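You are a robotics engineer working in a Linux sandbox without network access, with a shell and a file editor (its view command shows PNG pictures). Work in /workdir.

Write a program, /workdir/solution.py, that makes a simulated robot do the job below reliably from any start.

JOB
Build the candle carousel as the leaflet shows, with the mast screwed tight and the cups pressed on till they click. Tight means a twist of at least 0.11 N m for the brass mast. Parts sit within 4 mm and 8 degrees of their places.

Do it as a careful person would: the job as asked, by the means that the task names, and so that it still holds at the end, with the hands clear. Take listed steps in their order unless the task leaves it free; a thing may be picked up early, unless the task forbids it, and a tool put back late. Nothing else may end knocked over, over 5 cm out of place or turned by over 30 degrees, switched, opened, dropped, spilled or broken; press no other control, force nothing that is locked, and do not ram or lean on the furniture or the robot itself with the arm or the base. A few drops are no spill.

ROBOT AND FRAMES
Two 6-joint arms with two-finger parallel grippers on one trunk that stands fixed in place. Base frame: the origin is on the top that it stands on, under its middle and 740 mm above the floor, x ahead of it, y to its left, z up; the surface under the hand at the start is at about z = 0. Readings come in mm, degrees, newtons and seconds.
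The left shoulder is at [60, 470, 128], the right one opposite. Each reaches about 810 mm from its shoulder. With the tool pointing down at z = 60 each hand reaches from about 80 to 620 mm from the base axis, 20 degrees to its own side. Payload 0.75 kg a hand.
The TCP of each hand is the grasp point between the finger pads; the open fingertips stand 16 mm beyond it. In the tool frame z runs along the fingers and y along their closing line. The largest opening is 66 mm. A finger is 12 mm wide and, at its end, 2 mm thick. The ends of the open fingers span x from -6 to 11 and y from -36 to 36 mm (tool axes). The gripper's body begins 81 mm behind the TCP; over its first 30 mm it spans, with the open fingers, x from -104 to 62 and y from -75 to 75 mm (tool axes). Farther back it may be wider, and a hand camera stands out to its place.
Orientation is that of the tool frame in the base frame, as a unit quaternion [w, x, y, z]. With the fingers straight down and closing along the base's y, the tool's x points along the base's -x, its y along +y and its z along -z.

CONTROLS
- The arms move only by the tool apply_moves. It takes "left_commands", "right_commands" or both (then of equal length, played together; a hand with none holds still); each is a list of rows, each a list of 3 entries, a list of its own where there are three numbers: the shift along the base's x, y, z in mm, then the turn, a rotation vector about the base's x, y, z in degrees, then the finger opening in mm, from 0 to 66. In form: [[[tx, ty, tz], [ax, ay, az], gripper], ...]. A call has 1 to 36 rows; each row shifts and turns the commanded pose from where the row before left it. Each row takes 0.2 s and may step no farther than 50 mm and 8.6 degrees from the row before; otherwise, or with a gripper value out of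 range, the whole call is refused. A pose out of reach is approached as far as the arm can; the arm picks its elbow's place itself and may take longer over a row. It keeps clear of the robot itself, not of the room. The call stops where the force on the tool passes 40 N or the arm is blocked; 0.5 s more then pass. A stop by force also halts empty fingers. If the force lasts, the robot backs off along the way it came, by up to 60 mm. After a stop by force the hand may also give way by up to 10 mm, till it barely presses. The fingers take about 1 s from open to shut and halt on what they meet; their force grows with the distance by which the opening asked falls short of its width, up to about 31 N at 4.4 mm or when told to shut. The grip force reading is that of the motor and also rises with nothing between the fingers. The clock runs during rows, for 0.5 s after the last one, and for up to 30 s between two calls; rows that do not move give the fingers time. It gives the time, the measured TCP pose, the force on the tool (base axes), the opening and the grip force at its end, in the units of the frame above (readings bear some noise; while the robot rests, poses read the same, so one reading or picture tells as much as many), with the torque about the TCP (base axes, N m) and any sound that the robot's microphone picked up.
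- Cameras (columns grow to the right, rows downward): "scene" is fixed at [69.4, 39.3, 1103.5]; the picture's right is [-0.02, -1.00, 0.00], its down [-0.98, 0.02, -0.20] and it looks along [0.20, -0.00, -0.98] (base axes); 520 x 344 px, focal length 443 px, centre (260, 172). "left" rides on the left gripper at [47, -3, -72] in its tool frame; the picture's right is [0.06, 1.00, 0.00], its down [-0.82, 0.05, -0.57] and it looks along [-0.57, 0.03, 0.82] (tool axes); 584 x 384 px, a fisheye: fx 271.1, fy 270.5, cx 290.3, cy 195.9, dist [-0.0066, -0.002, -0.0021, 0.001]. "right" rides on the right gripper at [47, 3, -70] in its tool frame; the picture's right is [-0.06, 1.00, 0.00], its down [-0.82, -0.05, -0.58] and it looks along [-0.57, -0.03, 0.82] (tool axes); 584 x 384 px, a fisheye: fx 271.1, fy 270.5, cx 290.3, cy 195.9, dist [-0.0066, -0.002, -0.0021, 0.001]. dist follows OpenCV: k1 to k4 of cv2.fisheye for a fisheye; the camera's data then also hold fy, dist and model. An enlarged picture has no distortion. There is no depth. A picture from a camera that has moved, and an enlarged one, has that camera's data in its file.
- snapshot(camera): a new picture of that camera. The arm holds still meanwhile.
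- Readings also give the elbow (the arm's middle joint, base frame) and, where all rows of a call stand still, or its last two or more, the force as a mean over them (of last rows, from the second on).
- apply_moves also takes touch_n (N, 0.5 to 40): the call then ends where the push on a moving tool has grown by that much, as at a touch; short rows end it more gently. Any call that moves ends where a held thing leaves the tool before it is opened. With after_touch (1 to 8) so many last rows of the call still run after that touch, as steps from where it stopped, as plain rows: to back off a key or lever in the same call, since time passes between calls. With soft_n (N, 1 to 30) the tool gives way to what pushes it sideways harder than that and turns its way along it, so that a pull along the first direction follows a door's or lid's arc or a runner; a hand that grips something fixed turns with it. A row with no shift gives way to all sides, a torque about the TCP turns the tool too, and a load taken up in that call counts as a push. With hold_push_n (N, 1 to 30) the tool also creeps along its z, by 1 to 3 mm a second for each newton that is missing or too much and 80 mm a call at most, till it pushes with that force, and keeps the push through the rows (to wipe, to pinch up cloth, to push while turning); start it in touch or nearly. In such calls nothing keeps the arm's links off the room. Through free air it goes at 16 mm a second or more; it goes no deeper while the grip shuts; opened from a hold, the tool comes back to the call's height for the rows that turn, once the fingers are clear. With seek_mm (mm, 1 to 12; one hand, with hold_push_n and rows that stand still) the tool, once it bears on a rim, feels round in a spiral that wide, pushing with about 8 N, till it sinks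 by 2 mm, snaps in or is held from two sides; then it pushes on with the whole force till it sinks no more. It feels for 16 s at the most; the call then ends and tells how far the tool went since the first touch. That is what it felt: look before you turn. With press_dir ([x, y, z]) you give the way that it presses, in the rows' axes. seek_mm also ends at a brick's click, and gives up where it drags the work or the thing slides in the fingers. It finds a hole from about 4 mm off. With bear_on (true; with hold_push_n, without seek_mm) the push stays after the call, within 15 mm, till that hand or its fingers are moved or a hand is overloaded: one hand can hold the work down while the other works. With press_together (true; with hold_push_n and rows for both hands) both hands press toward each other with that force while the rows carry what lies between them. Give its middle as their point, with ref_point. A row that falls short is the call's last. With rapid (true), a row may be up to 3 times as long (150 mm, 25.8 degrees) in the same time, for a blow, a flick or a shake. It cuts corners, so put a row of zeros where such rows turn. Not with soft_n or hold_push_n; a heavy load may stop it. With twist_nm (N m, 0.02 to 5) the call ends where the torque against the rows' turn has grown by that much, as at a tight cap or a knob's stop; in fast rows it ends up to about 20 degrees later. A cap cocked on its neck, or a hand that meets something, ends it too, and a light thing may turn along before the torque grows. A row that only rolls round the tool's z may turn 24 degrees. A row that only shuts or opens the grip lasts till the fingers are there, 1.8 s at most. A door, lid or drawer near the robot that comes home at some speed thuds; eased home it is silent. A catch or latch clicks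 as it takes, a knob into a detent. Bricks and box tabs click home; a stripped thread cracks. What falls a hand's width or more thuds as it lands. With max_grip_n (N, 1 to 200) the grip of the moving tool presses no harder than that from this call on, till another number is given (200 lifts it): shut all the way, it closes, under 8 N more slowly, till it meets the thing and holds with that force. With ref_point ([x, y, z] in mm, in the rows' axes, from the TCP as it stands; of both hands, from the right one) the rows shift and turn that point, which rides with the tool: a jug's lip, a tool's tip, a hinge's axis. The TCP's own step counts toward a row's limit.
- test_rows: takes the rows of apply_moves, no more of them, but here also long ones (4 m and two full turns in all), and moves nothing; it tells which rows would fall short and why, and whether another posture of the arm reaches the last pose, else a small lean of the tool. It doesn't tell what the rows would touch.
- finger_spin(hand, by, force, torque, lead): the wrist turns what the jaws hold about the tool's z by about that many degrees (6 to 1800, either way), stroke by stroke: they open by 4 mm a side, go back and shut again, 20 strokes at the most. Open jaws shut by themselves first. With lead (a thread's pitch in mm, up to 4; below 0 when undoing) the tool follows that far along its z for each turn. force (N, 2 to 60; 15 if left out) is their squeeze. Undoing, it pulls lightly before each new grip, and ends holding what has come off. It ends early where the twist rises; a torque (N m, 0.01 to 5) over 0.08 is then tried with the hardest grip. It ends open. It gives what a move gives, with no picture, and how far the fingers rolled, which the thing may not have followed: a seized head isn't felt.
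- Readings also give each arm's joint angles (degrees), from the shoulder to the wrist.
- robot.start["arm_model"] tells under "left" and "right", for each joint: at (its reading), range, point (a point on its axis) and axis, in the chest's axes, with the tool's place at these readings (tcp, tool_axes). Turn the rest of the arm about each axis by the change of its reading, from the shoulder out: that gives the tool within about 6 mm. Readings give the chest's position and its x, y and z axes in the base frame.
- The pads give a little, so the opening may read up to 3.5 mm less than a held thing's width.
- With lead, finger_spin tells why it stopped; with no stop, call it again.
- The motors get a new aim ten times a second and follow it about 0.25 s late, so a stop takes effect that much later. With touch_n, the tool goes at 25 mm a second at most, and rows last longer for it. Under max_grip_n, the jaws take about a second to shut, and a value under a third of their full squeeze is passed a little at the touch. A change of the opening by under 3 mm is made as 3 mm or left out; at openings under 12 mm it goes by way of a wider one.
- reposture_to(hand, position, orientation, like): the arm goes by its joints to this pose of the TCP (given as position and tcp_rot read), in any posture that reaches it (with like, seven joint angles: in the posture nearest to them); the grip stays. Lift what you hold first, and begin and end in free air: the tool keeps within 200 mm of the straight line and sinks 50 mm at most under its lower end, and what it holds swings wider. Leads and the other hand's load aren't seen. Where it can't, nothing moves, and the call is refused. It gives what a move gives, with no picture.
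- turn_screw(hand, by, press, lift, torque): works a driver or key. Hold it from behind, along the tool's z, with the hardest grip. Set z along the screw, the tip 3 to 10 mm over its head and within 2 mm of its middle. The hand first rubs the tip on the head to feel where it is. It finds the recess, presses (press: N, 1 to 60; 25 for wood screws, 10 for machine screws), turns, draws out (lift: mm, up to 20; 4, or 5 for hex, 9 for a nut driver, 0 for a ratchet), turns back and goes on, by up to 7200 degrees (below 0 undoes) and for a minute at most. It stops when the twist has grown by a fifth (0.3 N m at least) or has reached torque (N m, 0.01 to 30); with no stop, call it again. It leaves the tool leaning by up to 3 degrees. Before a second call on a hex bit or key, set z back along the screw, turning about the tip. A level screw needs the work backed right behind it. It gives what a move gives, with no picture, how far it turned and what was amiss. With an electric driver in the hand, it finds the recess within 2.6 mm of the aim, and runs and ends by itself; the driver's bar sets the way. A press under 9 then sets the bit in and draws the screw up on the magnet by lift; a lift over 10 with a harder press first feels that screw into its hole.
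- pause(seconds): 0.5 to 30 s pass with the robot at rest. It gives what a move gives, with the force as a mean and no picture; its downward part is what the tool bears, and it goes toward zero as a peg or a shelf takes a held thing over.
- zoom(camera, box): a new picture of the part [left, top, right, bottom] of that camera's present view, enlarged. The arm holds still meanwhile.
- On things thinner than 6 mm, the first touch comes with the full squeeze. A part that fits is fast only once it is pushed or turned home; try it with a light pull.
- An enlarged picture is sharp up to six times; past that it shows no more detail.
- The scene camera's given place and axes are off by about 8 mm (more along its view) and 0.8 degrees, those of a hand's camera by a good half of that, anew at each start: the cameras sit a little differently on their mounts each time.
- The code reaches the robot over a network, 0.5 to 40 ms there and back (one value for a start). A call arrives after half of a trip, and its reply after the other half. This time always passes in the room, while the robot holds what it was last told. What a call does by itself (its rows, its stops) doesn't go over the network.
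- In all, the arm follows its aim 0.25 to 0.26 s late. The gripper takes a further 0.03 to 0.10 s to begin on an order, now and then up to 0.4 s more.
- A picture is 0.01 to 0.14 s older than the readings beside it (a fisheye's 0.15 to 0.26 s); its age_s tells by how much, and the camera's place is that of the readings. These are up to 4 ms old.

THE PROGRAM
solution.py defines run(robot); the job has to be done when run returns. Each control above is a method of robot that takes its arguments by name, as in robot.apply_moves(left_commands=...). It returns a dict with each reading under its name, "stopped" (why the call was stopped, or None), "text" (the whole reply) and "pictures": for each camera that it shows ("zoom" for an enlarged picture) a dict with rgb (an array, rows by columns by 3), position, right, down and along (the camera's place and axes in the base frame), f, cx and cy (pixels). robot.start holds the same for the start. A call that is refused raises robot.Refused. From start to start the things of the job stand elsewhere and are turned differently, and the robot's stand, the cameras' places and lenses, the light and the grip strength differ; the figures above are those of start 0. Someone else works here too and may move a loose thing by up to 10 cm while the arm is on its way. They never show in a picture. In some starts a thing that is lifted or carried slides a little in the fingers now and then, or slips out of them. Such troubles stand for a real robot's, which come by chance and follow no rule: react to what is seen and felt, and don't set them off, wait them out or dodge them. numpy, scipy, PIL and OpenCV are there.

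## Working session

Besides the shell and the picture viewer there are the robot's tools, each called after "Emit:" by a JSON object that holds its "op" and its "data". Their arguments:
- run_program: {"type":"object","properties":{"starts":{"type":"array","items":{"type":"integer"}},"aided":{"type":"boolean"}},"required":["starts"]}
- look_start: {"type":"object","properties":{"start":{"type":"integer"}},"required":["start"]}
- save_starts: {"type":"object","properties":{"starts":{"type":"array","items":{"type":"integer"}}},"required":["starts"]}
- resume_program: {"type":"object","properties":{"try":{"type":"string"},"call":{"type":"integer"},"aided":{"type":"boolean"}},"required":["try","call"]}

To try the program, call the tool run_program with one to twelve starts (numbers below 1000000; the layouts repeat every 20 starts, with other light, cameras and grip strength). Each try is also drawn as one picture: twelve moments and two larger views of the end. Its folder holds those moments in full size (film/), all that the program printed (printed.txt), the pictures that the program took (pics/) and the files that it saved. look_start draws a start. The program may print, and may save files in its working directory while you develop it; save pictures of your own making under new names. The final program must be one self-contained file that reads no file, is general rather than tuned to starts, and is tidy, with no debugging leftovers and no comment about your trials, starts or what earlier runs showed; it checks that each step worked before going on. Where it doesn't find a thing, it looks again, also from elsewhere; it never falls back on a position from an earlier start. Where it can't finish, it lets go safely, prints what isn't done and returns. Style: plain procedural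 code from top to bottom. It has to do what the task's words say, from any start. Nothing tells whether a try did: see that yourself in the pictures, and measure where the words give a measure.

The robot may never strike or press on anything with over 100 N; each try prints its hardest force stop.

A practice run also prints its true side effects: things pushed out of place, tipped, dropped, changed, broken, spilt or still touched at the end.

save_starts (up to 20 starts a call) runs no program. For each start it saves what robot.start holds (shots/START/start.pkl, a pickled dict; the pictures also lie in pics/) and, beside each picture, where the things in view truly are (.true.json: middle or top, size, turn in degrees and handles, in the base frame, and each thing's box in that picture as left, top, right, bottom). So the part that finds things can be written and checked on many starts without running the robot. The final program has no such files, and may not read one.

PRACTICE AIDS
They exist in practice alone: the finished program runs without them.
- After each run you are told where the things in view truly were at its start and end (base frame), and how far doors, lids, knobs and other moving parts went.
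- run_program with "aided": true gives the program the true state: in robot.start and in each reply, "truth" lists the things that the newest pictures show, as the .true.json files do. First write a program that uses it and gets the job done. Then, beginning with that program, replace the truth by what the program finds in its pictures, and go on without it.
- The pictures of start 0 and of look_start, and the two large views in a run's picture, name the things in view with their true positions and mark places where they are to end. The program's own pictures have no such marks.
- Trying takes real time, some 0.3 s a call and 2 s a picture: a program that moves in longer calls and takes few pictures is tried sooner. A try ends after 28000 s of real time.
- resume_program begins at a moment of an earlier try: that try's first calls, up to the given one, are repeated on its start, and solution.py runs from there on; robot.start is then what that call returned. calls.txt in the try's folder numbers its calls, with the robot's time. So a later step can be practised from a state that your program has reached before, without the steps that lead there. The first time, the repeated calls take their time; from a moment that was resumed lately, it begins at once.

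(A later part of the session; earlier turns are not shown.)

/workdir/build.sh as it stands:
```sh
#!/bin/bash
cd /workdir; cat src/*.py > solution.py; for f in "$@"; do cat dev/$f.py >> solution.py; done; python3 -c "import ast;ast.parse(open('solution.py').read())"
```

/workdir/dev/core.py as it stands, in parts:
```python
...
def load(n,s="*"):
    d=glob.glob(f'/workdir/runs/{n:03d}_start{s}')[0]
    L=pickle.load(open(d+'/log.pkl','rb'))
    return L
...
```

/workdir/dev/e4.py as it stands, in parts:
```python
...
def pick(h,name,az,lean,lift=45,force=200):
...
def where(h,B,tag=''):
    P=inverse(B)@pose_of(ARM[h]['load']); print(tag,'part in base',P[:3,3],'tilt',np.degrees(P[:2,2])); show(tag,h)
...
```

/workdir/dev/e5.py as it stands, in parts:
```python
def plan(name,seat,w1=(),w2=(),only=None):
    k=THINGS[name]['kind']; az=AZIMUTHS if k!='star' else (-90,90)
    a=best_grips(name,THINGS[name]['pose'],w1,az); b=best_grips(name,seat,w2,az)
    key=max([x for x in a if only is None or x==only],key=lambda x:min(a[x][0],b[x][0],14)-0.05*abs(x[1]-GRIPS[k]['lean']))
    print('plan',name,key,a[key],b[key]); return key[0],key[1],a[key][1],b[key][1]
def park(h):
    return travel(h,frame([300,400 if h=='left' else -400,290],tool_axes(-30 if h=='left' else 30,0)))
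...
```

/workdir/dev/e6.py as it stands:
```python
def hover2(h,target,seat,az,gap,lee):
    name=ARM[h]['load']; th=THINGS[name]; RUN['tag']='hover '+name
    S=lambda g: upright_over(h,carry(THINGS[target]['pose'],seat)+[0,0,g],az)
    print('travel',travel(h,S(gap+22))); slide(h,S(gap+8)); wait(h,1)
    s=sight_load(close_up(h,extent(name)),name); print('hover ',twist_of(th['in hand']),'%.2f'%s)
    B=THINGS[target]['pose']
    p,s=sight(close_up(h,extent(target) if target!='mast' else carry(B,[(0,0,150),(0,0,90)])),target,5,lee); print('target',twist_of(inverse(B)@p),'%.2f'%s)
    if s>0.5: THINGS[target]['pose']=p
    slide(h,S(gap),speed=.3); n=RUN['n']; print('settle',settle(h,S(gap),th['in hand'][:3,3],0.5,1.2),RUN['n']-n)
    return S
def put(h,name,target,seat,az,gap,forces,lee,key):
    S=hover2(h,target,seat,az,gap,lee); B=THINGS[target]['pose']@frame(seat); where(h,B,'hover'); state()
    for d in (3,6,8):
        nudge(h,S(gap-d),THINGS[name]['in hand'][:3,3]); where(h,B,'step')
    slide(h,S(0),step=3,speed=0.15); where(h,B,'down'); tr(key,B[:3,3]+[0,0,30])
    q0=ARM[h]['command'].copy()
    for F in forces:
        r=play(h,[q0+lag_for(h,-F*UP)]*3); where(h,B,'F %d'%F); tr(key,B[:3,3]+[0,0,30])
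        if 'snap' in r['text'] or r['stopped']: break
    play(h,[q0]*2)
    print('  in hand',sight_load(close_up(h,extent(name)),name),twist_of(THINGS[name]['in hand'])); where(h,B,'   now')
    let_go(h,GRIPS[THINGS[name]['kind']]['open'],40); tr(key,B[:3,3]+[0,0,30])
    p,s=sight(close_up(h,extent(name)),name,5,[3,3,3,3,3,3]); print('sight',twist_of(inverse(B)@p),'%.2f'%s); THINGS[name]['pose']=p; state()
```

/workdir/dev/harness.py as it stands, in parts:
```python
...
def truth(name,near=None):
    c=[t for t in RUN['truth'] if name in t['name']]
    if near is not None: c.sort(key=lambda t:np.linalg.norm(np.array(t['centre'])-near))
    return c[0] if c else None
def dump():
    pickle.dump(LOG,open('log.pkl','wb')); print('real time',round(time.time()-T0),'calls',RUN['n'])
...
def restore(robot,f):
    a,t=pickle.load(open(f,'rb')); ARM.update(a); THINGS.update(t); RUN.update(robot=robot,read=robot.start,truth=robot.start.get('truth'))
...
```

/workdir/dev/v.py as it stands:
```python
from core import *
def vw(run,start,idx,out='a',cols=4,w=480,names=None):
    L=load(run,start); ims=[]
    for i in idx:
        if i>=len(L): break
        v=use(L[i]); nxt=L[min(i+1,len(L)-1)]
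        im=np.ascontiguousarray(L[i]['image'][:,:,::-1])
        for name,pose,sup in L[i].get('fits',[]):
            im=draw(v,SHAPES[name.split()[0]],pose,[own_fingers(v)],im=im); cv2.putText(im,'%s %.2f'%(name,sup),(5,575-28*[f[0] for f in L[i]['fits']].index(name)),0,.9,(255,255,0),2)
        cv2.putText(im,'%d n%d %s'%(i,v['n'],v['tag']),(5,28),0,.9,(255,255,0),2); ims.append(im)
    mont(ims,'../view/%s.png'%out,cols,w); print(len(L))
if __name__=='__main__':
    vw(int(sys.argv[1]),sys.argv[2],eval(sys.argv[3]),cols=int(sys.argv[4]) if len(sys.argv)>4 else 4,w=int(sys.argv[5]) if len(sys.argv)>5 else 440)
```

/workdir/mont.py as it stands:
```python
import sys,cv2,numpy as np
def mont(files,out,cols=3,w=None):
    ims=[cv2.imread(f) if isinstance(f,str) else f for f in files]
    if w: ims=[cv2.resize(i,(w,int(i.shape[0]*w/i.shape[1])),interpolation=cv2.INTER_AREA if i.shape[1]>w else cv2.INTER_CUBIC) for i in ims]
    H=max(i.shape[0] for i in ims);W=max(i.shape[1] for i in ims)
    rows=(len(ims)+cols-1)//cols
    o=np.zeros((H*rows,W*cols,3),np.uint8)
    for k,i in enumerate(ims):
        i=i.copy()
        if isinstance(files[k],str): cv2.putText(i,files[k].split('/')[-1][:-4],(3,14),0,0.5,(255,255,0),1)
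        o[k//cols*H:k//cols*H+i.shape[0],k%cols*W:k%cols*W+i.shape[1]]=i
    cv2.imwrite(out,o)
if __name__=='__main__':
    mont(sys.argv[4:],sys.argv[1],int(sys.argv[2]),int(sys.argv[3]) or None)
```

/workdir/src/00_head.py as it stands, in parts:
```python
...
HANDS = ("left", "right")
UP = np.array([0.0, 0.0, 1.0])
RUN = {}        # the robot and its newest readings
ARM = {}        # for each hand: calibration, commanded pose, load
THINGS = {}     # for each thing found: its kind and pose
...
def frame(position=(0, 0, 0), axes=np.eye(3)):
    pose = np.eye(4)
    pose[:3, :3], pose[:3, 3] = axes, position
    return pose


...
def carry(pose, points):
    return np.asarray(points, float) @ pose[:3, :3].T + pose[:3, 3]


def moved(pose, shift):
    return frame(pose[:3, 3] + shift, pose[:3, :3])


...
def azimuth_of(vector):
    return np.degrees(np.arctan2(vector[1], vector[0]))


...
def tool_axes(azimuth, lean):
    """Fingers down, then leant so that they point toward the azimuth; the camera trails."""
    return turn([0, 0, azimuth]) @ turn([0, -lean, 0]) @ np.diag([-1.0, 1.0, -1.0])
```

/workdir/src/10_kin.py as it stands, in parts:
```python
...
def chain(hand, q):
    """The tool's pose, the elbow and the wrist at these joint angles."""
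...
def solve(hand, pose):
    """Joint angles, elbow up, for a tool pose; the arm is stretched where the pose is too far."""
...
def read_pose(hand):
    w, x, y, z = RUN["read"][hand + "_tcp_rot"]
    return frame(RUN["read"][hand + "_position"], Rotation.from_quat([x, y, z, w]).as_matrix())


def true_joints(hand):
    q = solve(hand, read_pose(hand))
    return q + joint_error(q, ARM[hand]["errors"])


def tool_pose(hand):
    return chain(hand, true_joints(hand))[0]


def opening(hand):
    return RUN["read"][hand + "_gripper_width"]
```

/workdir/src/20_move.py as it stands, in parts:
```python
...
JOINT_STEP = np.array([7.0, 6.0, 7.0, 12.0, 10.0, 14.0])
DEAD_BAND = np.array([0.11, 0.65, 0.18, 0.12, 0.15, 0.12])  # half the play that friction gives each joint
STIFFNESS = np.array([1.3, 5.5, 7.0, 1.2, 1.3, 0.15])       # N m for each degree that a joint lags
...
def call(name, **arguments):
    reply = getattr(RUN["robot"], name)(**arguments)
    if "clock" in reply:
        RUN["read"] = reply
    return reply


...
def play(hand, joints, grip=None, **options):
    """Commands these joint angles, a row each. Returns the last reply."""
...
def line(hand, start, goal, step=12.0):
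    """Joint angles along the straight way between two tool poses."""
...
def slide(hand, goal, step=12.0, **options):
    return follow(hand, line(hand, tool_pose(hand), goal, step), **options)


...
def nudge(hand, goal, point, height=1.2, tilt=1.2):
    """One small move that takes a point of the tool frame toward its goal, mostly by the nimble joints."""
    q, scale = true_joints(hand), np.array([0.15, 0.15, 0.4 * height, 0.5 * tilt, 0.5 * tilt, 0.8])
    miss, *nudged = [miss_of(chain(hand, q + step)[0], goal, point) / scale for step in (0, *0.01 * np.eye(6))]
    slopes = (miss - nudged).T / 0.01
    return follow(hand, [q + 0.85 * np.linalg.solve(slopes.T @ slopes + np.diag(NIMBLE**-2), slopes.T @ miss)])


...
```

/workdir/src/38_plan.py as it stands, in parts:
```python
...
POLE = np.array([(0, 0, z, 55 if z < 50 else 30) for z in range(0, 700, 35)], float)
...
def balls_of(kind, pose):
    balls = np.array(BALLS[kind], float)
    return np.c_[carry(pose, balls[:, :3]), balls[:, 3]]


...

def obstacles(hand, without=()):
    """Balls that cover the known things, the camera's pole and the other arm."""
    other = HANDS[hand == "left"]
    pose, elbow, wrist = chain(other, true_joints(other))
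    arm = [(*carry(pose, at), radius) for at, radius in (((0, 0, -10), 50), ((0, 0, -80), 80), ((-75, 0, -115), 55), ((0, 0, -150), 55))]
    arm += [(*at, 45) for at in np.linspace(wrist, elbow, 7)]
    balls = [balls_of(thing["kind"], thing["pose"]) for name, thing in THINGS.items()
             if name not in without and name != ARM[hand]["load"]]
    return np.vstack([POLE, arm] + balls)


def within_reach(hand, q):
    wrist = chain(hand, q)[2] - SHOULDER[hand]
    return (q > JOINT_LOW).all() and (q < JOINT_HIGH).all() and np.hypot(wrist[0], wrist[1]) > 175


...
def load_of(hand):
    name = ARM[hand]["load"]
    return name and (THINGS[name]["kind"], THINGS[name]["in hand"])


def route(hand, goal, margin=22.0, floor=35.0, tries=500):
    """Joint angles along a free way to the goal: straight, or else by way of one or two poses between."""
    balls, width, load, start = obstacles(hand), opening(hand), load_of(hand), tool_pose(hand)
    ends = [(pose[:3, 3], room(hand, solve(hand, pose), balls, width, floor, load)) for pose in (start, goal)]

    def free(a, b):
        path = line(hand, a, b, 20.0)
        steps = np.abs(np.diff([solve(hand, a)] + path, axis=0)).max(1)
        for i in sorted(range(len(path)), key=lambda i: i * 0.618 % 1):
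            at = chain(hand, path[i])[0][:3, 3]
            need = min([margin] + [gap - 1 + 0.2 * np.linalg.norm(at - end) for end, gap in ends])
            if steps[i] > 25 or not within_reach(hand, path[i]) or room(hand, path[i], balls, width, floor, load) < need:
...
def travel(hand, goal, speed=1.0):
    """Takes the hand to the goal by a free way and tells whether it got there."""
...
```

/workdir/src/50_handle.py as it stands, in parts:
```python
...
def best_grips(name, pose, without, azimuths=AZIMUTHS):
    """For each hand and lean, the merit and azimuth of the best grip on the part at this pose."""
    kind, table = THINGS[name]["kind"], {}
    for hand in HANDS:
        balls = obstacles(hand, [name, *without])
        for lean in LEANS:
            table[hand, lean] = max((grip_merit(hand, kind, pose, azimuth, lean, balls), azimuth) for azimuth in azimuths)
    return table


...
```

```bash
cd /workdir; grep -v "open .* grip" runs/024_start12/printed.txt; grep "shut:" runs/024_start12/printed.txt; ls runs/024_start12
```

```text
plan candle 1 ('right', 40) (np.float64(17.1234793512013), -45) (np.float64(11.370234533873045), 135)
travel True
sight [-1.88  0.35  0.63  0.25  0.44  0.  ] 0.89
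settle 0.7212278799272134
sight [ 1.77 -2.07  0.29 -0.73 -0.33  0.  ] 0.85
before [  36.32   -0.81   53.52  -54.66 -131.47   19.25]
shut   [  34.6    -0.31   54.93  -55.03 -132.59   18.85] 0.84
lifted [  36.81    0.39   52.68  -53.96 -132.08   19.64] 0.84
travel True
hover  [  36.98    0.58   52.49  -53.7  -132.27   19.77] 0.85
target [-0.15  0.47 -0.58  0.06 -0.08  0.  ] 0.92
settle 0.5229941523568128 2
hover part in base [-0.48  0.02 18.07] tilt [0.77 0.13]
step part in base [ 0.66  0.18 18.53] tilt [0.42 0.02]
step part in base [ 1.44  0.17 16.52] tilt [ 0.24 -0.09]
step part in base [ 0.03 -0.05 13.47] tilt [-0.16  0.54]
down part in base [-0.73  0.82  0.61] tilt [ 0.14 -0.04]
   truth [345.0, 5.0, 73.0] 1 [35.0, 110.0] base [299.0, 9.0, 21.0] -95.0
F 4 part in base [-0.65  0.65 -0.72] tilt [ 0.58 -0.29]
   truth [346.0, 5.0, 72.0] 0 [34.0, 109.0] base [299.0, 9.0, 21.0] -95.0
F 8 part in base [-0.62  0.72 -0.64] tilt [ 0.43 -0.28]
   truth [346.0, 5.0, 72.0] 1 [34.0, 109.0] base [299.0, 9.0, 21.0] -95.0
F 12 part in base [-0.75  0.78 -0.71] tilt [ 0.56 -0.33]
   truth [346.0, 5.0, 72.0] 1 [34.0, 109.0] base [299.0, 9.0, 21.0] -95.0
  in hand 0.8881974757053583 [  37.67    0.82   51.9   -53.11 -131.84   20.22]
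   now part in base [-0.22  0.13 -0.7 ] tilt [0.28 0.35]
   truth [346.0, 5.0, 72.0] 0 [34.0, 109.0] base [299.0, 9.0, 21.0] -95.0
sight [  0.34  -0.58   0.6   -0.24   0.05 178.77] 0.83
plan candle 2 ('right', 50) (np.float64(18.15836452030794), -60) (np.float64(8.034840513420207), 0)
travel True
sight [-0.62 -1.87 -0.28 -0.04 -0.01 -0.  ] 0.77
settle 0.515678751890351
sight [-0.15 -0.64  1.07 -0.91 -0.28  0.  ] 0.86
before [  43.97   -0.07   44.57  -67.22 -116.07   30.38]
shut   [  43.45   -0.6    45.66  -68.02 -116.8    29.67] 0.87
lifted [  45.4     0.18   43.56  -66.17 -115.72   31.22] 0.81
travel True
hover  [  45.51    0.03   43.58  -65.86 -114.93   31.55] 0.89
target [-0.61 -0.02 -0.28  0.01  0.03  0.  ] 0.91
settle 0.31599826030301087 5
hover part in base [-0.16  0.26 19.49] tilt [-0.14  0.14]
step part in base [-1.03  1.   18.3 ] tilt [-0.02 -0.16]
step part in base [ 0.29  0.79 16.11] tilt [ 0.23 -0.22]
step part in base [ 0.67 -0.47 11.12] tilt [ 0.64 -0.17]
down part in base [ 0.85 -0.14  3.81] tilt [ 0.12 -0.12]
   truth [279.0, 51.0, 76.0] 1 [39.0, 114.0] base [299.0, 9.0, 21.0] -95.0
F 4 part in base [ 0.98 -0.66 -0.71] tilt [0.01 0.4 ]
   truth [279.0, 51.0, 72.0] 0 [34.0, 109.0] base [299.0, 9.0, 21.0] -95.0
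  in hand 0.841711603833757 [  45.68    0.21   43.33  -65.65 -115.1    31.69]
   now part in base [ 0.64 -0.01 -0.78] tilt [0.   0.24]
   truth [279.0, 51.0, 72.0] 0 [34.0, 109.0] base [299.0, 9.0, 21.0] -95.0
sight [-1.39  0.38 -0.11 -0.09  0.22 59.64] 0.86
plan candle 3 ('right', 20) (np.float64(21.991722879183094), 75) (np.float64(25.578877152737057), 60)
travel True
sight [-1.65 -0.24  0.44 -0.2  -0.16 -0.  ] 0.87
settle 0.7970651469754915
sight [ 0.31  0.08  0.25  0.05 -0.01 -0.  ] 0.89
before [  19.45   -1.43   60.69  100.18 -129.98  -17.82]
shut   [  19.23   -0.28   61.23  100.64 -129.36  -17.5 ] 0.81
lifted [  19.9    -0.77   60.94   99.41 -129.74  -18.6 ] 0.87
travel True
hover  [  20.04   -0.62   60.57   99.77 -129.6   -18.29] 0.79
target [-0.05  0.48  0.11  0.04  0.07  0.  ] 0.90
settle 0.37633830485517505 0
hover part in base [-0.25 -0.28 19.56] tilt [-0.17 -0.24]
step part in base [-0.2  -0.31 17.46] tilt [-0.18 -0.23]
step part in base [-0.48 -0.1  15.74] tilt [-0.14 -0.07]
step part in base [ 0.24 -0.41 11.26] tilt [-0.55 -0.38]
down part in base [-0.35  0.31  1.62] tilt [ 0.03 -0.1 ]
   truth [272.0, -29.0, 74.0] 0 [37.0, 112.0] base [299.0, 9.0, 21.0] -95.0
F 4 part in base [-0.22 -0.58 -1.19] tilt [0.17 0.1 ]
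   truth [272.0, -30.0, 72.0] 0 [34.0, 109.0] base [299.0, 9.0, 21.0] -95.0
  in hand 0.8513085680638446 [  20.67   -0.32   60.54   99.87 -128.68  -18.53]
   now part in base [-0.93 -1.01 -1.37] tilt [0.86 0.56]
   truth [272.0, -30.0, 72.0] 0 [34.0, 109.0] base [299.0, 9.0, 21.0] -95.0
sight [ -0.72  -0.94   0.18  -0.34   0.16 -15.64] 0.94
plan fan ('left', 10) (np.float64(26.632442905803693), 60) (np.float64(-0.20063831566108092), 30)
travel True
sight [-1.47  0.82  1.18 -0.18 -0.09 -0.34] 0.83
settle 0.49372878567247075
sight [ 0.03  1.02 -1.32  0.19  0.12  0.04] 0.83
before [   6.79    0.52   40.68   85.61 -147.99   -7.45]
shut   [   7.41    0.09   38.77   85.73 -148.04   -7.76] 0.83
lifted [   7.41    0.03   38.76   85.82 -148.06   -7.89] 0.81
travel False
hover  [   7.41    0.03   38.76   85.82 -148.06   -7.89] 0.33
target [-0.55 -0.03 -0.15 -0.02 -0.07 -0.  ] 0.27
settle 0.23287794118900718 7
hover part in base [ 0.03  0.24 27.73] tilt [-0.17  0.21]
step part in base [-0.87 -1.67 27.18] tilt [0.21 0.56]
step part in base [-0.54  0.32 10.79] tilt [ 0.69 -0.87]
step part in base [ 1.58  1.22 15.97] tilt [ 0.3  -0.84]
down part in base [-0.45 -2.94  8.51] tilt [-0.49  1.04]
   truth [301.0, 7.0, 180.0] 31 [122.0, 239.0] base [310.0, -1.0, 21.0] -107.0
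F 2 part in base [-0.46 -2.89  8.42] tilt [-0.66  1.22]
   truth [301.0, 7.0, 180.0] 31 [121.0, 239.0] base [310.0, -1.0, 21.0] -107.0
F 5 part in base [-0.98 -1.77  8.3 ] tilt [-0.32  0.87]
   truth [300.0, 8.0, 180.0] 31 [121.0, 239.0] base [310.0, -1.0, 21.0] -107.0
  in hand 0.3642204264008896 [   7.41    0.03   38.76   85.82 -148.06   -7.89]
   now part in base [-0.84 -2.03  8.21] tilt [-0.35  0.97]
   truth [265.0, 82.0, 43.0] 18 [2.0, 85.0] base [310.0, -1.0, 21.0] -107.0
sight [ -2.95  -4.07   7.22  -0.1   -2.77 -30.42] 0.29
plan star ('left', 20) (np.float64(8.24708413488159), 90) (np.float64(11.877931660995973), -90)
travel True
sight [-1.18  0.03  1.05 -0.21 -0.1  -0.06] 0.80
settle 0.3414556061090134
sight [-0.    0.31 -1.57 -0.7   0.07  0.16] 0.77
before [  14.39   -0.35   45.16  115.93 -116.11  -21.03]
shut   [  13.32    0.25   43.43  116.14 -116.7   -20.19] 0.70
lifted [  13.73   -0.12   42.03  117.15 -117.13  -19.66] 0.66
travel True
hover  [  14.33   -0.06   42.57  116.58 -115.67  -21.31] 0.77
target [-0.33  3.57 -1.17 -4.02  0.7   2.8 ] 0.30
settle 0.3570067706824723 5
hover part in base [ 0.89 -0.14 16.33] tilt [2.86 0.74]
step part in base [ 0.81  0.37 15.72] tilt [2.83 0.63]
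step part in base [ 0.64  0.52 11.12] tilt [2.97 0.63]
step part in base [ 0.52  0.5  11.22] tilt [2.92 0.5 ]
down part in base [ 1.28 -1.09  0.49] tilt [2.68 0.44]
   truth [295.0, 4.0, 215.0] 1 [184.0, 246.0] base [310.0, -1.0, 21.0] -107.0
F 2 part in base [ 0.72 -0.58 -0.58] tilt [2.55 0.45]
   truth [295.0, 4.0, 214.0] 2 [183.0, 244.0] base [310.0, -1.0, 21.0] -107.0
F 5 part in base [-0.47 -0.32 -1.64] tilt [2.85 0.36]
   truth [294.0, 5.0, 212.0] 2 [182.0, 243.0] base [310.0, -1.0, 21.0] -107.0
  in hand 0.7979207979229694 [  14.1    -0.07   42.37  116.95 -115.99  -20.77]
   now part in base [-0.01 -0.5  -0.89] tilt [2.45 0.89]
   [168 apply_moves] None ['heard: thud']
   truth [295.0, 5.0, 53.0] 1 [23.0, 83.0] base [310.0, -1.0, 21.0] -107.0
sight [   0.12   -0.6    -0.41   -3.67   -0.95 -150.32] 0.20
real time 451 calls 171
shut: open 11.3 grip 19.2 F [-2.8, -5.7, 0.2] T [0.12, -0.02, 0.13]
shut: open 11.6 grip 19.2 F [2.5, 4.0, 0.4] T [0.18, 0.08, 0.11]
shut: open 11.6 grip 20.2 F [-0.5, -2.0, 0.2] T [-0.15, 0.02, 0.03]
shut: open 16.8 grip 32.4 F [0.4, -1.9, 5.4] T [0.14, 0.17, 0.07]
shut: open 9.0 grip 18.6 F [-0.4, -1.3, 5.2] T [-0.14, -0.01, 0.01]
calls.txt
film
film.png
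log.pkl
pics
printed.txt
solution.py
state_101.pkl
state_125.pkl
state_136.pkl
state_159.pkl
state_170.pkl
state_23.pkl
state_35.pkl
state_59.pkl
state_69.pkl
state_91.pkl
```

```bash
cd /workdir; cat > dev/x.py <<'E'
def run(robot):
    restore(robot,'/workdir/runs/019_start12/state_8.pkl')
    h='right'; D=[]; rg=np.random.default_rng(1)
    def log(tag):
        r=RUN['read']; q=solve(h,read_pose(h))
        D.append((tag,ARM[h]['command'].copy(),q,np.delete(r[h+'_joint angles'],2),r['clock'],r[h+'_elbow'],np.r_[r[h+'_force'],r[h+'_wrist_torque']]))
    for at,az,lean in (([350,-60,150],10,40),([330,-330,120],60,20)):
        G=frame(at,tool_axes(az,lean))
        travel(h,moved(G,[0,0,40])); slide(h,G); log('come')
        for i in range(4): call('pause',seconds=[0.5,1,2,5][i]); log('pause')
        q0=ARM[h]['command'].copy()
        A=np.array([.6,1.2,.7,.9,.7,.9])
        for i in range(50):
            play(h,[q0+rg.uniform(-1,1,6)*A]*(1 if i%2 else 3)); log('rand%d'%(1 if i%2 else 3))
            if i%5==0: call('pause',seconds=3); log('pause')
        for s in (1,-1):
            for i in range(14): play(h,[q0+s*A*(i/6.5-1)*1.3]); log('ramp')
    pickle.dump(D,open('D.pkl','wb'))
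    dump()
E
./build.sh harness e4 e5 x
```

```text
(no output)
```

Emit:
{"op": "resume_program", "data": {"try": "runs/019_start12", "call": 137}}

```text
start 12: the program ran to its end; ended at 435 s after 189 calls; force stops 0; side effects: none; picture: runs/025_start12/film.png
truly, at the start (base frame, mm): chime candle middle [375.0, -140.0, 53.0], turned -90.0 degrees; chime candle middle [375.0, -190.0, 53.0], turned -90.0 degrees; chime candle middle [375.0, -240.0, 53.0], turned -90.0 degrees; brass fan wheel middle [355.0, 245.0, 29.0], turned -90.0 degrees; red star middle [215.0, 250.0, 43.0], turned -90.0 degrees; brass mast middle [245.0, 145.0, 84.0], turned -90.0 degrees; brass candle cup middle [300.0, -194.0, 24.0], turned 49.0 degrees; brass candle cup middle [160.0, -222.0, 24.0], turned -33.0 degrees; brass candle cup middle [185.0, -45.0, 24.0], turned 60.0 degrees; red iron base middle [305.0, 10.0, 21.0], turned -90.0 degrees; green work board middle [395.0, 10.0, 18.0], turned -90.0 degrees; leaflet middle [549.0, 10.0, 142.0], turned -90.0 degrees
truly, at the end (base frame, mm): chime candle middle [375.0, -140.0, 53.0], turned -90.0 degrees; chime candle middle [375.0, -190.0, 53.0], turned -90.0 degrees; chime candle middle [375.0, -240.0, 53.0], turned -90.0 degrees; brass fan wheel middle [355.0, 245.0, 29.0], turned -90.0 degrees; red star middle [215.0, 250.0, 43.0], turned -90.0 degrees; brass mast middle [299.0, 9.0, 98.0], turned -13.0 degrees; brass candle cup middle [300.0, -194.0, 24.0], turned 49.0 degrees; brass candle cup middle [160.0, -222.0, 24.0], turned -33.0 degrees; brass candle cup middle [185.0, -45.0, 24.0], turned 59.0 degrees; red iron base middle [299.0, 9.0, 21.0], turned -95.0 degrees; green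 work board middle [395.0, 10.0, 18.0], turned -90.0 degrees; leaflet middle [549.0, 10.0, 142.0], turned -90.0 degrees
real time 150 calls 189
```

```bash
cd /workdir/dev; cat > t2.py <<'E'
from core import *
D=pickle.load(open('../runs/025_start12/D.pkl','rb'))
idx=[i for i,d in enumerate(D) if d[0]=='come']+[len(D)]
im=np.full((1200,1800,3),255,np.uint8)
for n,(a,b) in enumerate(zip(idx,idx[1:])):
    E=D[a:b]; c=np.array([d[1] for d in E]); q=np.array([d[2] for d in E]); j=np.array([d[3] for d in E]); j=j+(q-j).mean(0); j=0.7*j+0.3*q
    for k in range(6):
        X=lambda i:int(n*900+20+i*9); Y=lambda v:int(k*200+100-(v-c[0,k])*(55 if k==1 else 75))
        cv2.line(im,(X(0),Y(c[0,k])),(X(len(E)),Y(c[0,k])),(200,200,200))
        for i in range(1,len(E)):
            cv2.line(im,(X(i-1),Y(c[i-1,k])),(X(i),Y(c[i,k])),(255,0,0),1,cv2.LINE_AA); cv2.line(im,(X(i-1),Y(j[i-1,k])),(X(i),Y(j[i,k])),(0,0,255),1,cv2.LINE_AA)
            cv2.circle(im,(X(i),Y(j[i,k])),2,(0,160,0) if E[i][0]=='pause' else (0,0,255),-1)
        def sim(p):
            db,bias=p; x=j[0,k]; out=[]
            for ci in c[:,k]:
                x=np.clip(x,ci-bias-db,ci-bias+db); out.append(x)
            return np.array(out)-j[:,k]
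        f=least_squares(sim,[DEAD_BAND[k],np.mean(c[:,k]-j[:,k])]); print(n,k,'db %.2f bias %.2f'%tuple(f.x),'rms %.3f'%f.fun.std())
    for d in E[:6]: print(d[0],d[4],d[1]-d[2],d[5])
cv2.imwrite('../view/a.png',im)
E
python3 t2.py
```

```text
0 0 db 0.12 bias 0.01 rms 0.099
0 1 db 0.81 bias -0.90 rms 0.167
0 2 db 0.28 bias -0.45 rms 0.259
0 3 db 0.15 bias -0.29 rms 0.188
0 4 db 0.17 bias -0.08 rms 0.252
0 5 db 0.07 bias 0.09 rms 0.239
come 205.0 [-0.42 -0.38  0.49 -0.56 -0.99  0.32] [111.1, -340.9, 400.9]
pause 206.0 [-0.29 -0.36  0.4  -0.69 -0.82  0.54] [111.1, -340.9, 400.9]
pause 207.5 [-0.31 -0.43  0.42 -0.65 -0.9   0.52] [111.1, -340.9, 400.9]
pause 210.1 [-0.33 -0.46  0.25 -0.42 -0.87  0.31] [111.1, -340.9, 400.9]
pause 215.6 [-0.28 -0.39  0.05 -0.49 -0.71  0.4 ] [111.0, -341.0, 400.1]
rand3 216.7 [-0.28 -0.34 -0.27  0.2  -0.85 -0.03] [113.0, -337.0, 398.1]
1 0 db 0.11 bias 0.01 rms 0.159
1 1 db 0.46 bias -0.47 rms 0.141
1 2 db 0.29 bias -0.47 rms 0.161
1 3 db 0.12 bias 0.12 rms 0.154
1 4 db 0.15 bias -0.04 rms 0.162
1 5 db 0.09 bias -0.03 rms 0.242
come 322.5 [ 0.26  0.24 -0.13  0.35 -0.25  0.13] [39.1, -478.1, 433.0]
pause 323.6 [ 0.29  0.19 -0.27  0.31 -0.07  0.22] [39.1, -478.1, 433.0]
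pause 325.1 [ 0.28  0.2  -0.34  0.3  -0.01  0.22] [40.0, -477.9, 433.0]
pause 327.6 [ 0.28  0.21 -0.48  0.28  0.12  0.26] [40.0, -477.9, 433.0]
pause 333.1 [ 0.3  -0.01 -0.52  0.18  0.11  0.3 ] [40.9, -477.0, 432.9]
rand3 334.3 [-0.    0.03 -0.39  0.23 -0.05  0.27] [40.9, -477.0, 432.9]
```

View /workdir/view/a.png

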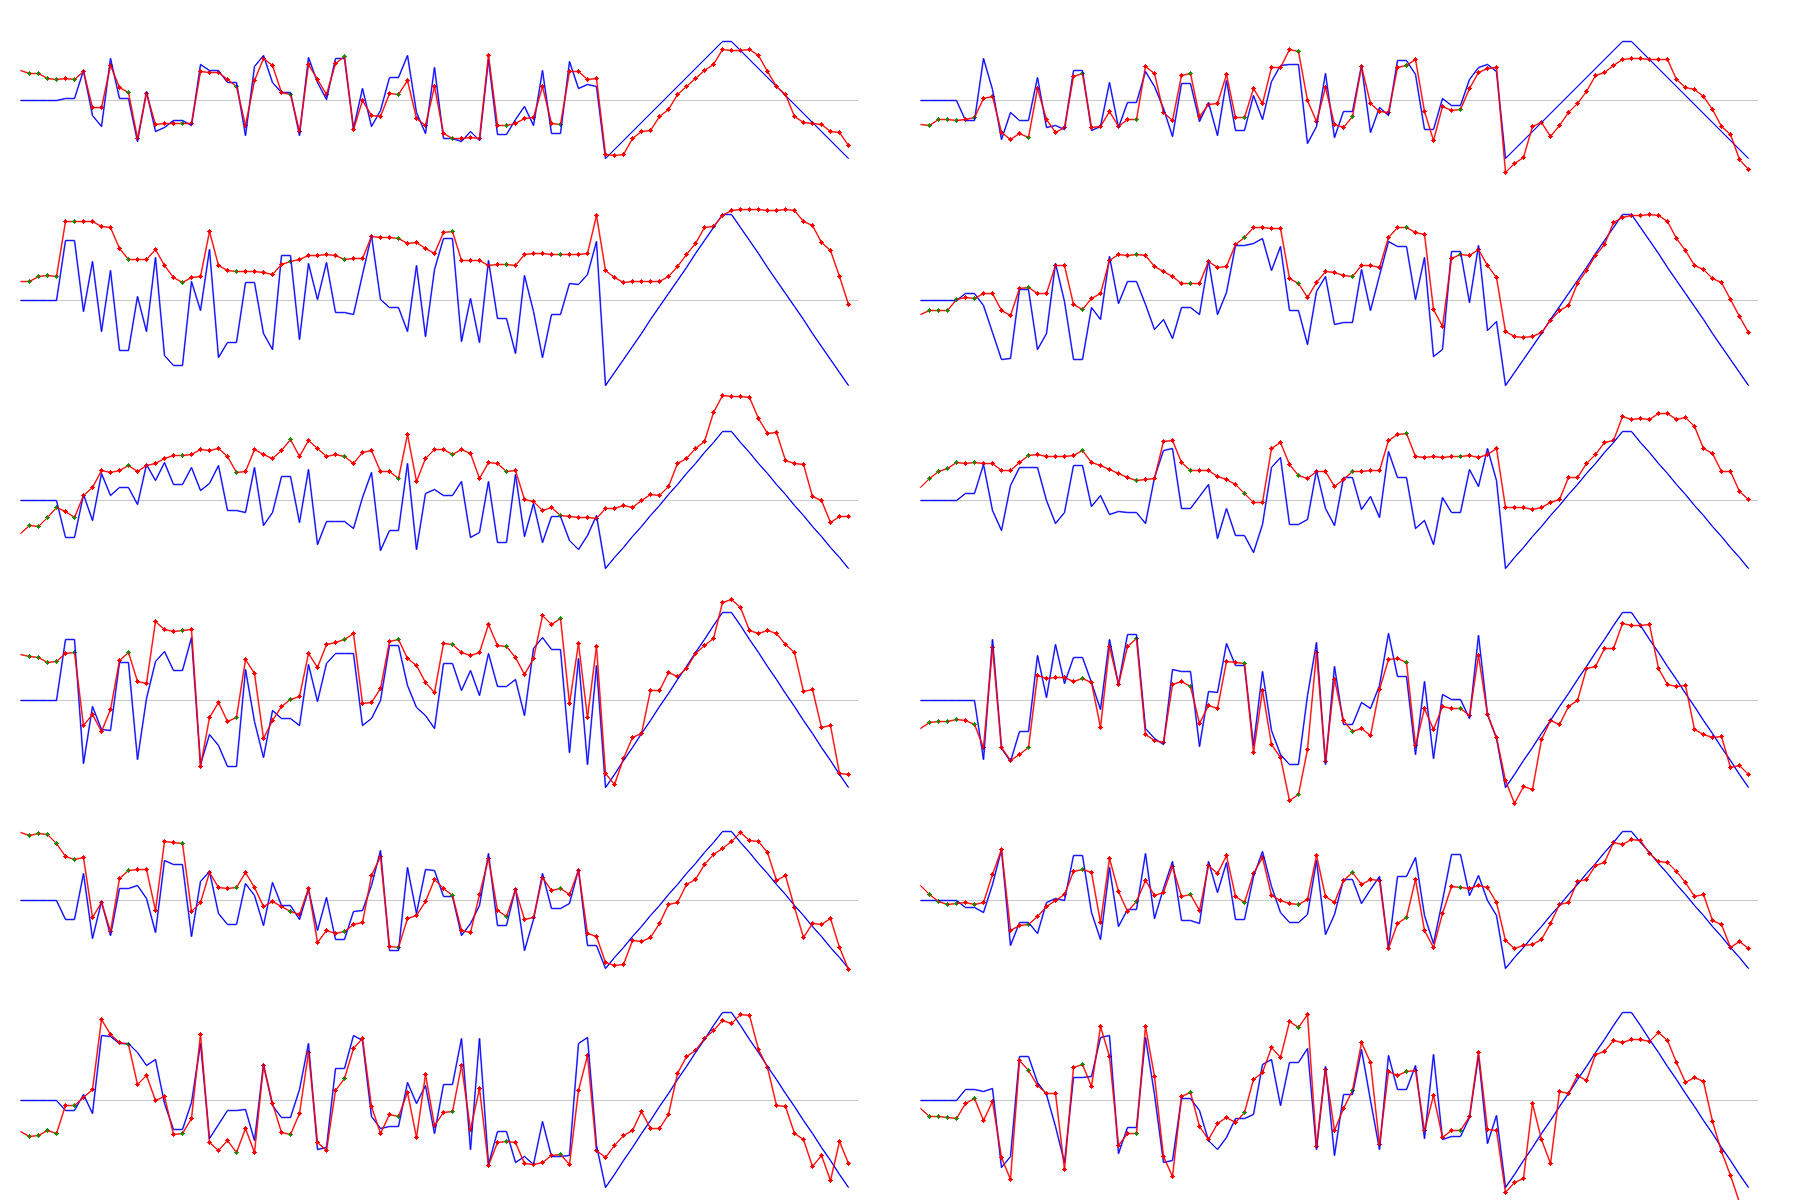

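```bash
cd /workdir; python3 - <<'E'
s=open('src/38_plan.py').read()
i=s.index('def obstacles'); j=s.index('def within_reach')
s=s[:i]+'''def obstacles(without):
    """Balls that cover the known things and the camera's pole."""
    return np.vstack([POLE] + [balls_of(thing["kind"], thing["pose"]) for name, thing in THINGS.items() if name not in without])


def arm_balls(hand):
    pose, elbow, wrist = chain(hand, true_joints(hand))
    balls = [(*carry(pose, at), radius) for at, radius in (((0, 0, -10), 50), ((0, 0, -80), 80), ((-75, 0, -115), 55), ((0, 0, -150), 55))]
    return balls + [(*at, 45) for at in np.linspace(wrist, elbow, 7)]


'''+s[j:]
s=s.replace("    balls, width, load, start = obstacles(hand), opening(hand), load_of(hand), tool_pose(hand)\n",
"    balls = np.vstack([obstacles([ARM[hand][\"load\"]]), arm_balls(HANDS[hand == \"left\"])])\n    width, load, start = opening(hand), load_of(hand), tool_pose(hand)\n")
open('src/38_plan.py','w').write(s)
s=open('src/50_handle.py').read()
s=s.replace('''    kind, table = THINGS[name]["kind"], {}
    for hand in HANDS:
        balls = obstacles(hand, [name, *without])
''','''    kind, balls, table = THINGS[name]["kind"], obstacles([name, *without]), {}
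    for hand in HANDS:
''')
open('src/50_handle.py','w').write(s)
s=open('src/20_move.py').read()
s=s.replace("DEAD_BAND = np.array([0.11, 0.65, 0.18, 0.12, 0.15, 0.12])","DEAD_BAND = np.array([0.11, 0.65, 0.27, 0.13, 0.16, 0.09])")
open('src/20_move.py','w').write(s)
s=open('dev/e6.py').read()
s=s.replace("""    for d in (3,6,8):
        nudge(h,S(gap-d),THINGS[name]['in hand'][:3,3]); where(h,B,'step')
""","")
s=s.replace("print('travel',travel(h,S(gap+22)));","assert travel(h,S(gap+22));")
open('dev/e6.py','w').write(s)
E
cat > dev/x.py <<'E'
def run(robot):
    restore(robot,'/workdir/runs/024_start12/state_101.pkl')
    park('right'); B=THINGS['base']['pose']
    for name,target,seat,gap,w2,key,lee,F in (('fan','mast',128,24,['mast'],'fan',[1,1,1,.3,.3,1],(2,5,8)),('star','fan',26,16,[],'star',[2,2,2,3,3,10],(2,5))):
        seat=seat*UP
        S=THINGS[target]['pose']@frame(seat)
        if name=='star': S=frame(S[:3,3],THINGS['base']['pose'][:3,:3])
        h,lean,a1,a2=plan(name,S,(),w2)
        pick(h,name,a1,lean,force=200 if name=='fan' else 20)
        put(h,name,target,seat,a2+azimuth_of(S[:3,0]),gap,F,lee,key)
        call('pause',seconds=5); print(truth('fan'),truth('star'))
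    park(h)
    dump()
E
./build.sh harness e4 e5 e6 x
```

```text
(no output)
```

Emit:
{"op": "resume_program", "data": {"try": "runs/024_start12", "call": 341, "aided": true}}

```text
start 12: the program ran to its end; ended at 542 s after 65 calls; force stops 0; side effects: none; picture: runs/026_start12/film.png
truly, at the start (base frame, mm): chime candle middle [375.0, -140.0, 53.0], turned -90.0 degrees; chime candle middle [375.0, -190.0, 53.0], turned -90.0 degrees; chime candle middle [375.0, -240.0, 53.0], turned -90.0 degrees; brass fan wheel middle [355.0, 245.0, 29.0], turned -90.0 degrees; red star middle [215.0, 250.0, 43.0], turned -90.0 degrees; brass mast middle [245.0, 145.0, 84.0], turned -90.0 degrees; brass candle cup middle [300.0, -194.0, 24.0], turned 49.0 degrees; brass candle cup middle [160.0, -222.0, 24.0], turned -33.0 degrees; brass candle cup middle [185.0, -45.0, 24.0], turned 60.0 degrees; red iron base middle [305.0, 10.0, 21.0], turned -90.0 degrees; green work board middle [395.0, 10.0, 18.0], turned -90.0 degrees; leaflet middle [549.0, 10.0, 142.0], turned -90.0 degrees
truly, at the end (base frame, mm): chime candle middle [346.0, 5.0, 72.0], turned 83.0 degrees; chime candle middle [279.0, 51.0, 72.0], turned -36.0 degrees; chime candle middle [272.0, -30.0, 72.0], turned -109.0 degrees; brass fan wheel middle [299.0, 10.0, 171.0], turned -83.0 degrees; red star middle [299.0, 13.0, 207.0], turned 84.0 degrees; brass mast middle [299.0, 9.0, 98.0], turned -13.0 degrees; brass candle cup middle [346.0, 5.0, 38.0], turned -146.0 degrees; brass candle cup middle [272.0, -29.0, 38.0], turned 174.0 degrees; brass candle cup middle [280.0, 52.0, 38.0], turned 1.0 degrees; soap bar middle [260.0, -735.0, 9.0], turned -2.0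 degrees
2 F [2.8, -4.6, -0.2] T [0.23, 0.04, -0.03]
   truth [300.0, 9.0, 171.0] 0 [151.0, 192.0] base [299.0, 9.0, 21.0] -95.0
sight [-0.26  0.32  2.76  0.04  0.07 14.53] 0.83
{'name': 'brass fan wheel', 'centre': [300.0, 9.0, 171.0], 'size': [122.0, 122.0, 40.0], 'yaw': -80.0, 'tilt': 0, 'foot_top_z': [151.0, 191.0]} {'name': 'red star', 'centre': [215.0, 250.0, 43.0], 'size': [46.0, 10.0, 60.0], 'yaw': -90.0, 'tilt': 0, 'foot_top_z': [13.0, 73.0]}
plan star ('left', 20) (np.float64(8.24708413488159), 90) (np.float64(12.131357409751828), -90)
travel True
sight [-1.22  0.39 -0.28 -0.45 -0.17 -0.38] 0.69
settle 1.1289913976257089
sight [ 0.22 -0.97  1.12 -0.18 -0.11  0.21] 0.74
before [  15.45   -0.68   40.75  116.19 -116.07  -20.92]
shut: open 9.0 grip 17.9 F [-2.4, 2.6, 0.5] T [-0.06, 0.05, 0.0]
shut   [  14.51   -0.38   40.84  116.41 -116.58  -21.71] 0.73
lifted: open 9.0 grip 17.9 F [0.3, 0.6, -5.6] T [-0.18, -0.13, -0.03]
lifted [  14.02   -0.52   40.37  116.95 -117.93  -20.27] 0.73
hover  [  13.46   -0.2    41.99  117.65 -117.47  -19.45] 0.79
target [ 0.6  -0.53 -2.52 -0.17 -0.21  0.12] 0.78
settle 0.5052480407862843 3
hover part in base [ 0.54  0.2  15.8 ] tilt [-0.43  0.35]
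hover: open 9.0 grip 18.1 F [6.2, -11.9, 4.0] T [-0.04, -0.03, -0.05]
down part in base [-1.93  0.85 -0.46] tilt [0.26 0.04]
down: open 9.0 grip 17.3 F [-0.5, -0.7, -4.4] T [-0.31, -0.11, 0.01]
   truth [298.0, 10.0, 207.0] 1 [177.0, 238.0] base [299.0, 9.0, 21.0] -95.0
F 2 part in base [-1.9   1.04 -0.36] tilt [0.26 0.04]
F 2: open 9.0 grip 18.0 F [4.7, -7.4, 1.6] T [0.11, 0.07, -0.02]
   truth [298.0, 10.0, 207.0] 1 [177.0, 238.0] base [299.0, 9.0, 21.0] -95.0
F 5 part in base [-1.88  1.14 -0.36] tilt [0.26 0.04]
F 5: open 9.0 grip 18.7 F [2.7, -5.4, 2.3] T [0.03, -0.07, -0.02]
   truth [298.0, 10.0, 207.0] 1 [177.0, 238.0] base [299.0, 9.0, 21.0] -95.0
  in hand 0.7233503056456464 [  14.17    0.13   40.72  116.89 -116.25  -19.93]
   now part in base [-1.33  2.14  0.72] tilt [-0.62 -0.92]
   now: open 9.0 grip 17.9 F [-1.0, 2.1, -5.4] T [-0.34, -0.13, 0.03]
   truth [299.0, 13.0, 207.0] 6 [175.0, 239.0] base [299.0, 9.0, 21.0] -95.0
sight [ -0.33   4.3   -0.07  -0.56   1.3  164.91] 0.54
{'name': 'brass fan wheel', 'centre': [299.0, 10.0, 171.0], 'size': [122.0, 122.0, 40.0], 'yaw': -83.0, 'tilt': 5, 'foot_top_z': [146.0, 196.0]} {'name': 'red star', 'centre': [299.0, 13.0, 207.0], 'size': [46.0, 10.0, 60.0], 'yaw': 84.0, 'tilt': 6, 'foot_top_z': [175.0, 239.0]}
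real time 251 calls 65
```

```bash
cd /workdir; cat runs/026_start12/printed.txt | head -50; cd dev; python3 v.py 26 12 "range(0,16)" 4 440
```

```text
plan fan ('left', 20) (np.float64(25.297555743780208), -75) (np.float64(26.41836158367905), -60)
travel True
sight [-1.12  0.99  1.38  0.2  -0.26 -0.27] 0.83
settle 0.3841104221357727
sight [-0.07 -0.87 -1.78  0.02 -0.03 -0.03] 0.83
before [  11.26    0.09   39.77  -99.64 -129.42   17.54]
shut: open 16.8 grip 31.9 F [0.6, -0.3, 6.7] T [0.09, 0.23, -0.09]
shut   [  11.42    0.48   37.2   -99.71 -129.48   18.45] 0.82
lifted: open 16.8 grip 31.8 F [-0.1, -0.8, -6.3] T [-0.12, -0.16, 0.08]
lifted [  11.32    0.44   37.24  -99.78 -129.59   18.29] 0.80
hover  [  11.36    0.42   37.3   -99.71 -129.55   18.2 ] 0.79
target [ 0.6   0.84 -0.02  0.06 -0.11  0.  ] 0.83
settle 0.432749482160357 2
hover part in base [ 0.07  0.47 25.3 ] tilt [ 0.38 -0.1 ]
hover: open 16.8 grip 31.6 F [-0.6, 0.6, -5.8] T [-0.18, -0.16, 0.04]
down part in base [ 1.42 -1.52  7.51] tilt [-0.17  0.86]
down: open 16.8 grip 32.0 F [2.7, -6.4, 3.1] T [0.19, 0.1, -0.01]
   truth [300.0, 8.0, 179.0] 3 [155.0, 202.0] base [299.0, 9.0, 21.0] -95.0
F 2 part in base [ 0.73 -0.79  2.59] tilt [-0.11  0.68]
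F 2: open 16.8 grip 31.6 F [4.0, -7.3, 2.8] T [0.25, 0.09, 0.01]
   truth [300.0, 9.0, 174.0] 3 [150.0, 198.0] base [299.0, 9.0, 21.0] -95.0
F 5 part in base [ 0.63 -0.7   2.19] tilt [-0.11  0.68]
F 5: open 16.8 grip 31.8 F [4.0, -6.6, 3.2] T [0.16, 0.06, 0.01]
   truth [300.0, 9.0, 173.0] 3 [149.0, 197.0] base [299.0, 9.0, 21.0] -95.0
F 8 part in base [ 0.59 -0.51  1.67] tilt [-0.08  0.54]
F 8: open 16.8 grip 31.8 F [0.7, -1.6, 0.2] T [-0.22, -0.04, -0.01]
   truth [300.0, 9.0, 173.0] 3 [149.0, 196.0] base [299.0, 9.0, 21.0] -95.0
  in hand 0.8025678997950817 [  12.75    0.33   36.64  -96.85 -127.86   20.45]
   now part in base [-0.42  0.53  1.93] tilt [ 1.82 -2.07]
   now: open 16.8 grip 32.2 F [2.8, -4.6, -0.2] T [0.23, 0.04, -0.03]
   truth [300.0, 9.0, 171.0] 0 [151.0, 192.0] base [299.0, 9.0, 21.0] -95.0
sight [-0.26  0.32  2.76  0.04  0.07 14.53] 0.83
{'name': 'brass fan wheel', 'centre': [300.0, 9.0, 171.0], 'size': [122.0, 122.0, 40.0], 'yaw': -80.0, 'tilt': 0, 'foot_top_z': [151.0, 191.0]} {'name': 'red star', 'centre': [215.0, 250.0, 43.0], 'size': [46.0, 10.0, 60.0], 'yaw': -90.0, 'tilt': 0, 'foot_top_z': [13.0, 73.0]}
plan star ('left', 20) (np.float64(8.24708413488159), 90) (np.float64(12.131357409751828), -90)
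travel True
sight [-1.22  0.39 -0.28 -0.45 -0.17 -0.38] 0.69
settle 1.1289913976257089
sight [ 0.22 -0.97  1.12 -0.18 -0.11  0.21] 0.74
before [  15.45   -0.68   40.75  116.19 -116.07  -20.92]
shut: open 9.0 grip 17.9 F [-2.4, 2.6, 0.5] T [-0.06, 0.05, 0.0]
shut   [  14.51   -0.38   40.84  116.41 -116.58  -21.71] 0.73
lifted: open 9.0 grip 17.9 F [0.3, 0.6, -5.6] T [-0.18, -0.13, -0.03]
lifted [  14.02   -0.52   40.37  116.95 -117.93  -20.27] 0.73
hover  [  13.46   -0.2    41.99  117.65 -117.47  -19.45] 0.79
target [ 0.6  -0.53 -2.52 -0.17 -0.21  0.12] 0.78
settle 0.5052480407862843 3
hover part in base [ 0.54  0.2  15.8 ] tilt [-0.43  0.35]
hover: open 9.0 grip 18.1 F [6.2, -11.9, 4.0] T [-0.04, -0.03, -0.05]
down part in base [-1.93  0.85 -0.46] tilt [0.26 0.04]
down: open 9.0 grip 17.3 F [-0.5, -0.7, -4.4] T [-0.31, -0.11, 0.01]
16
```

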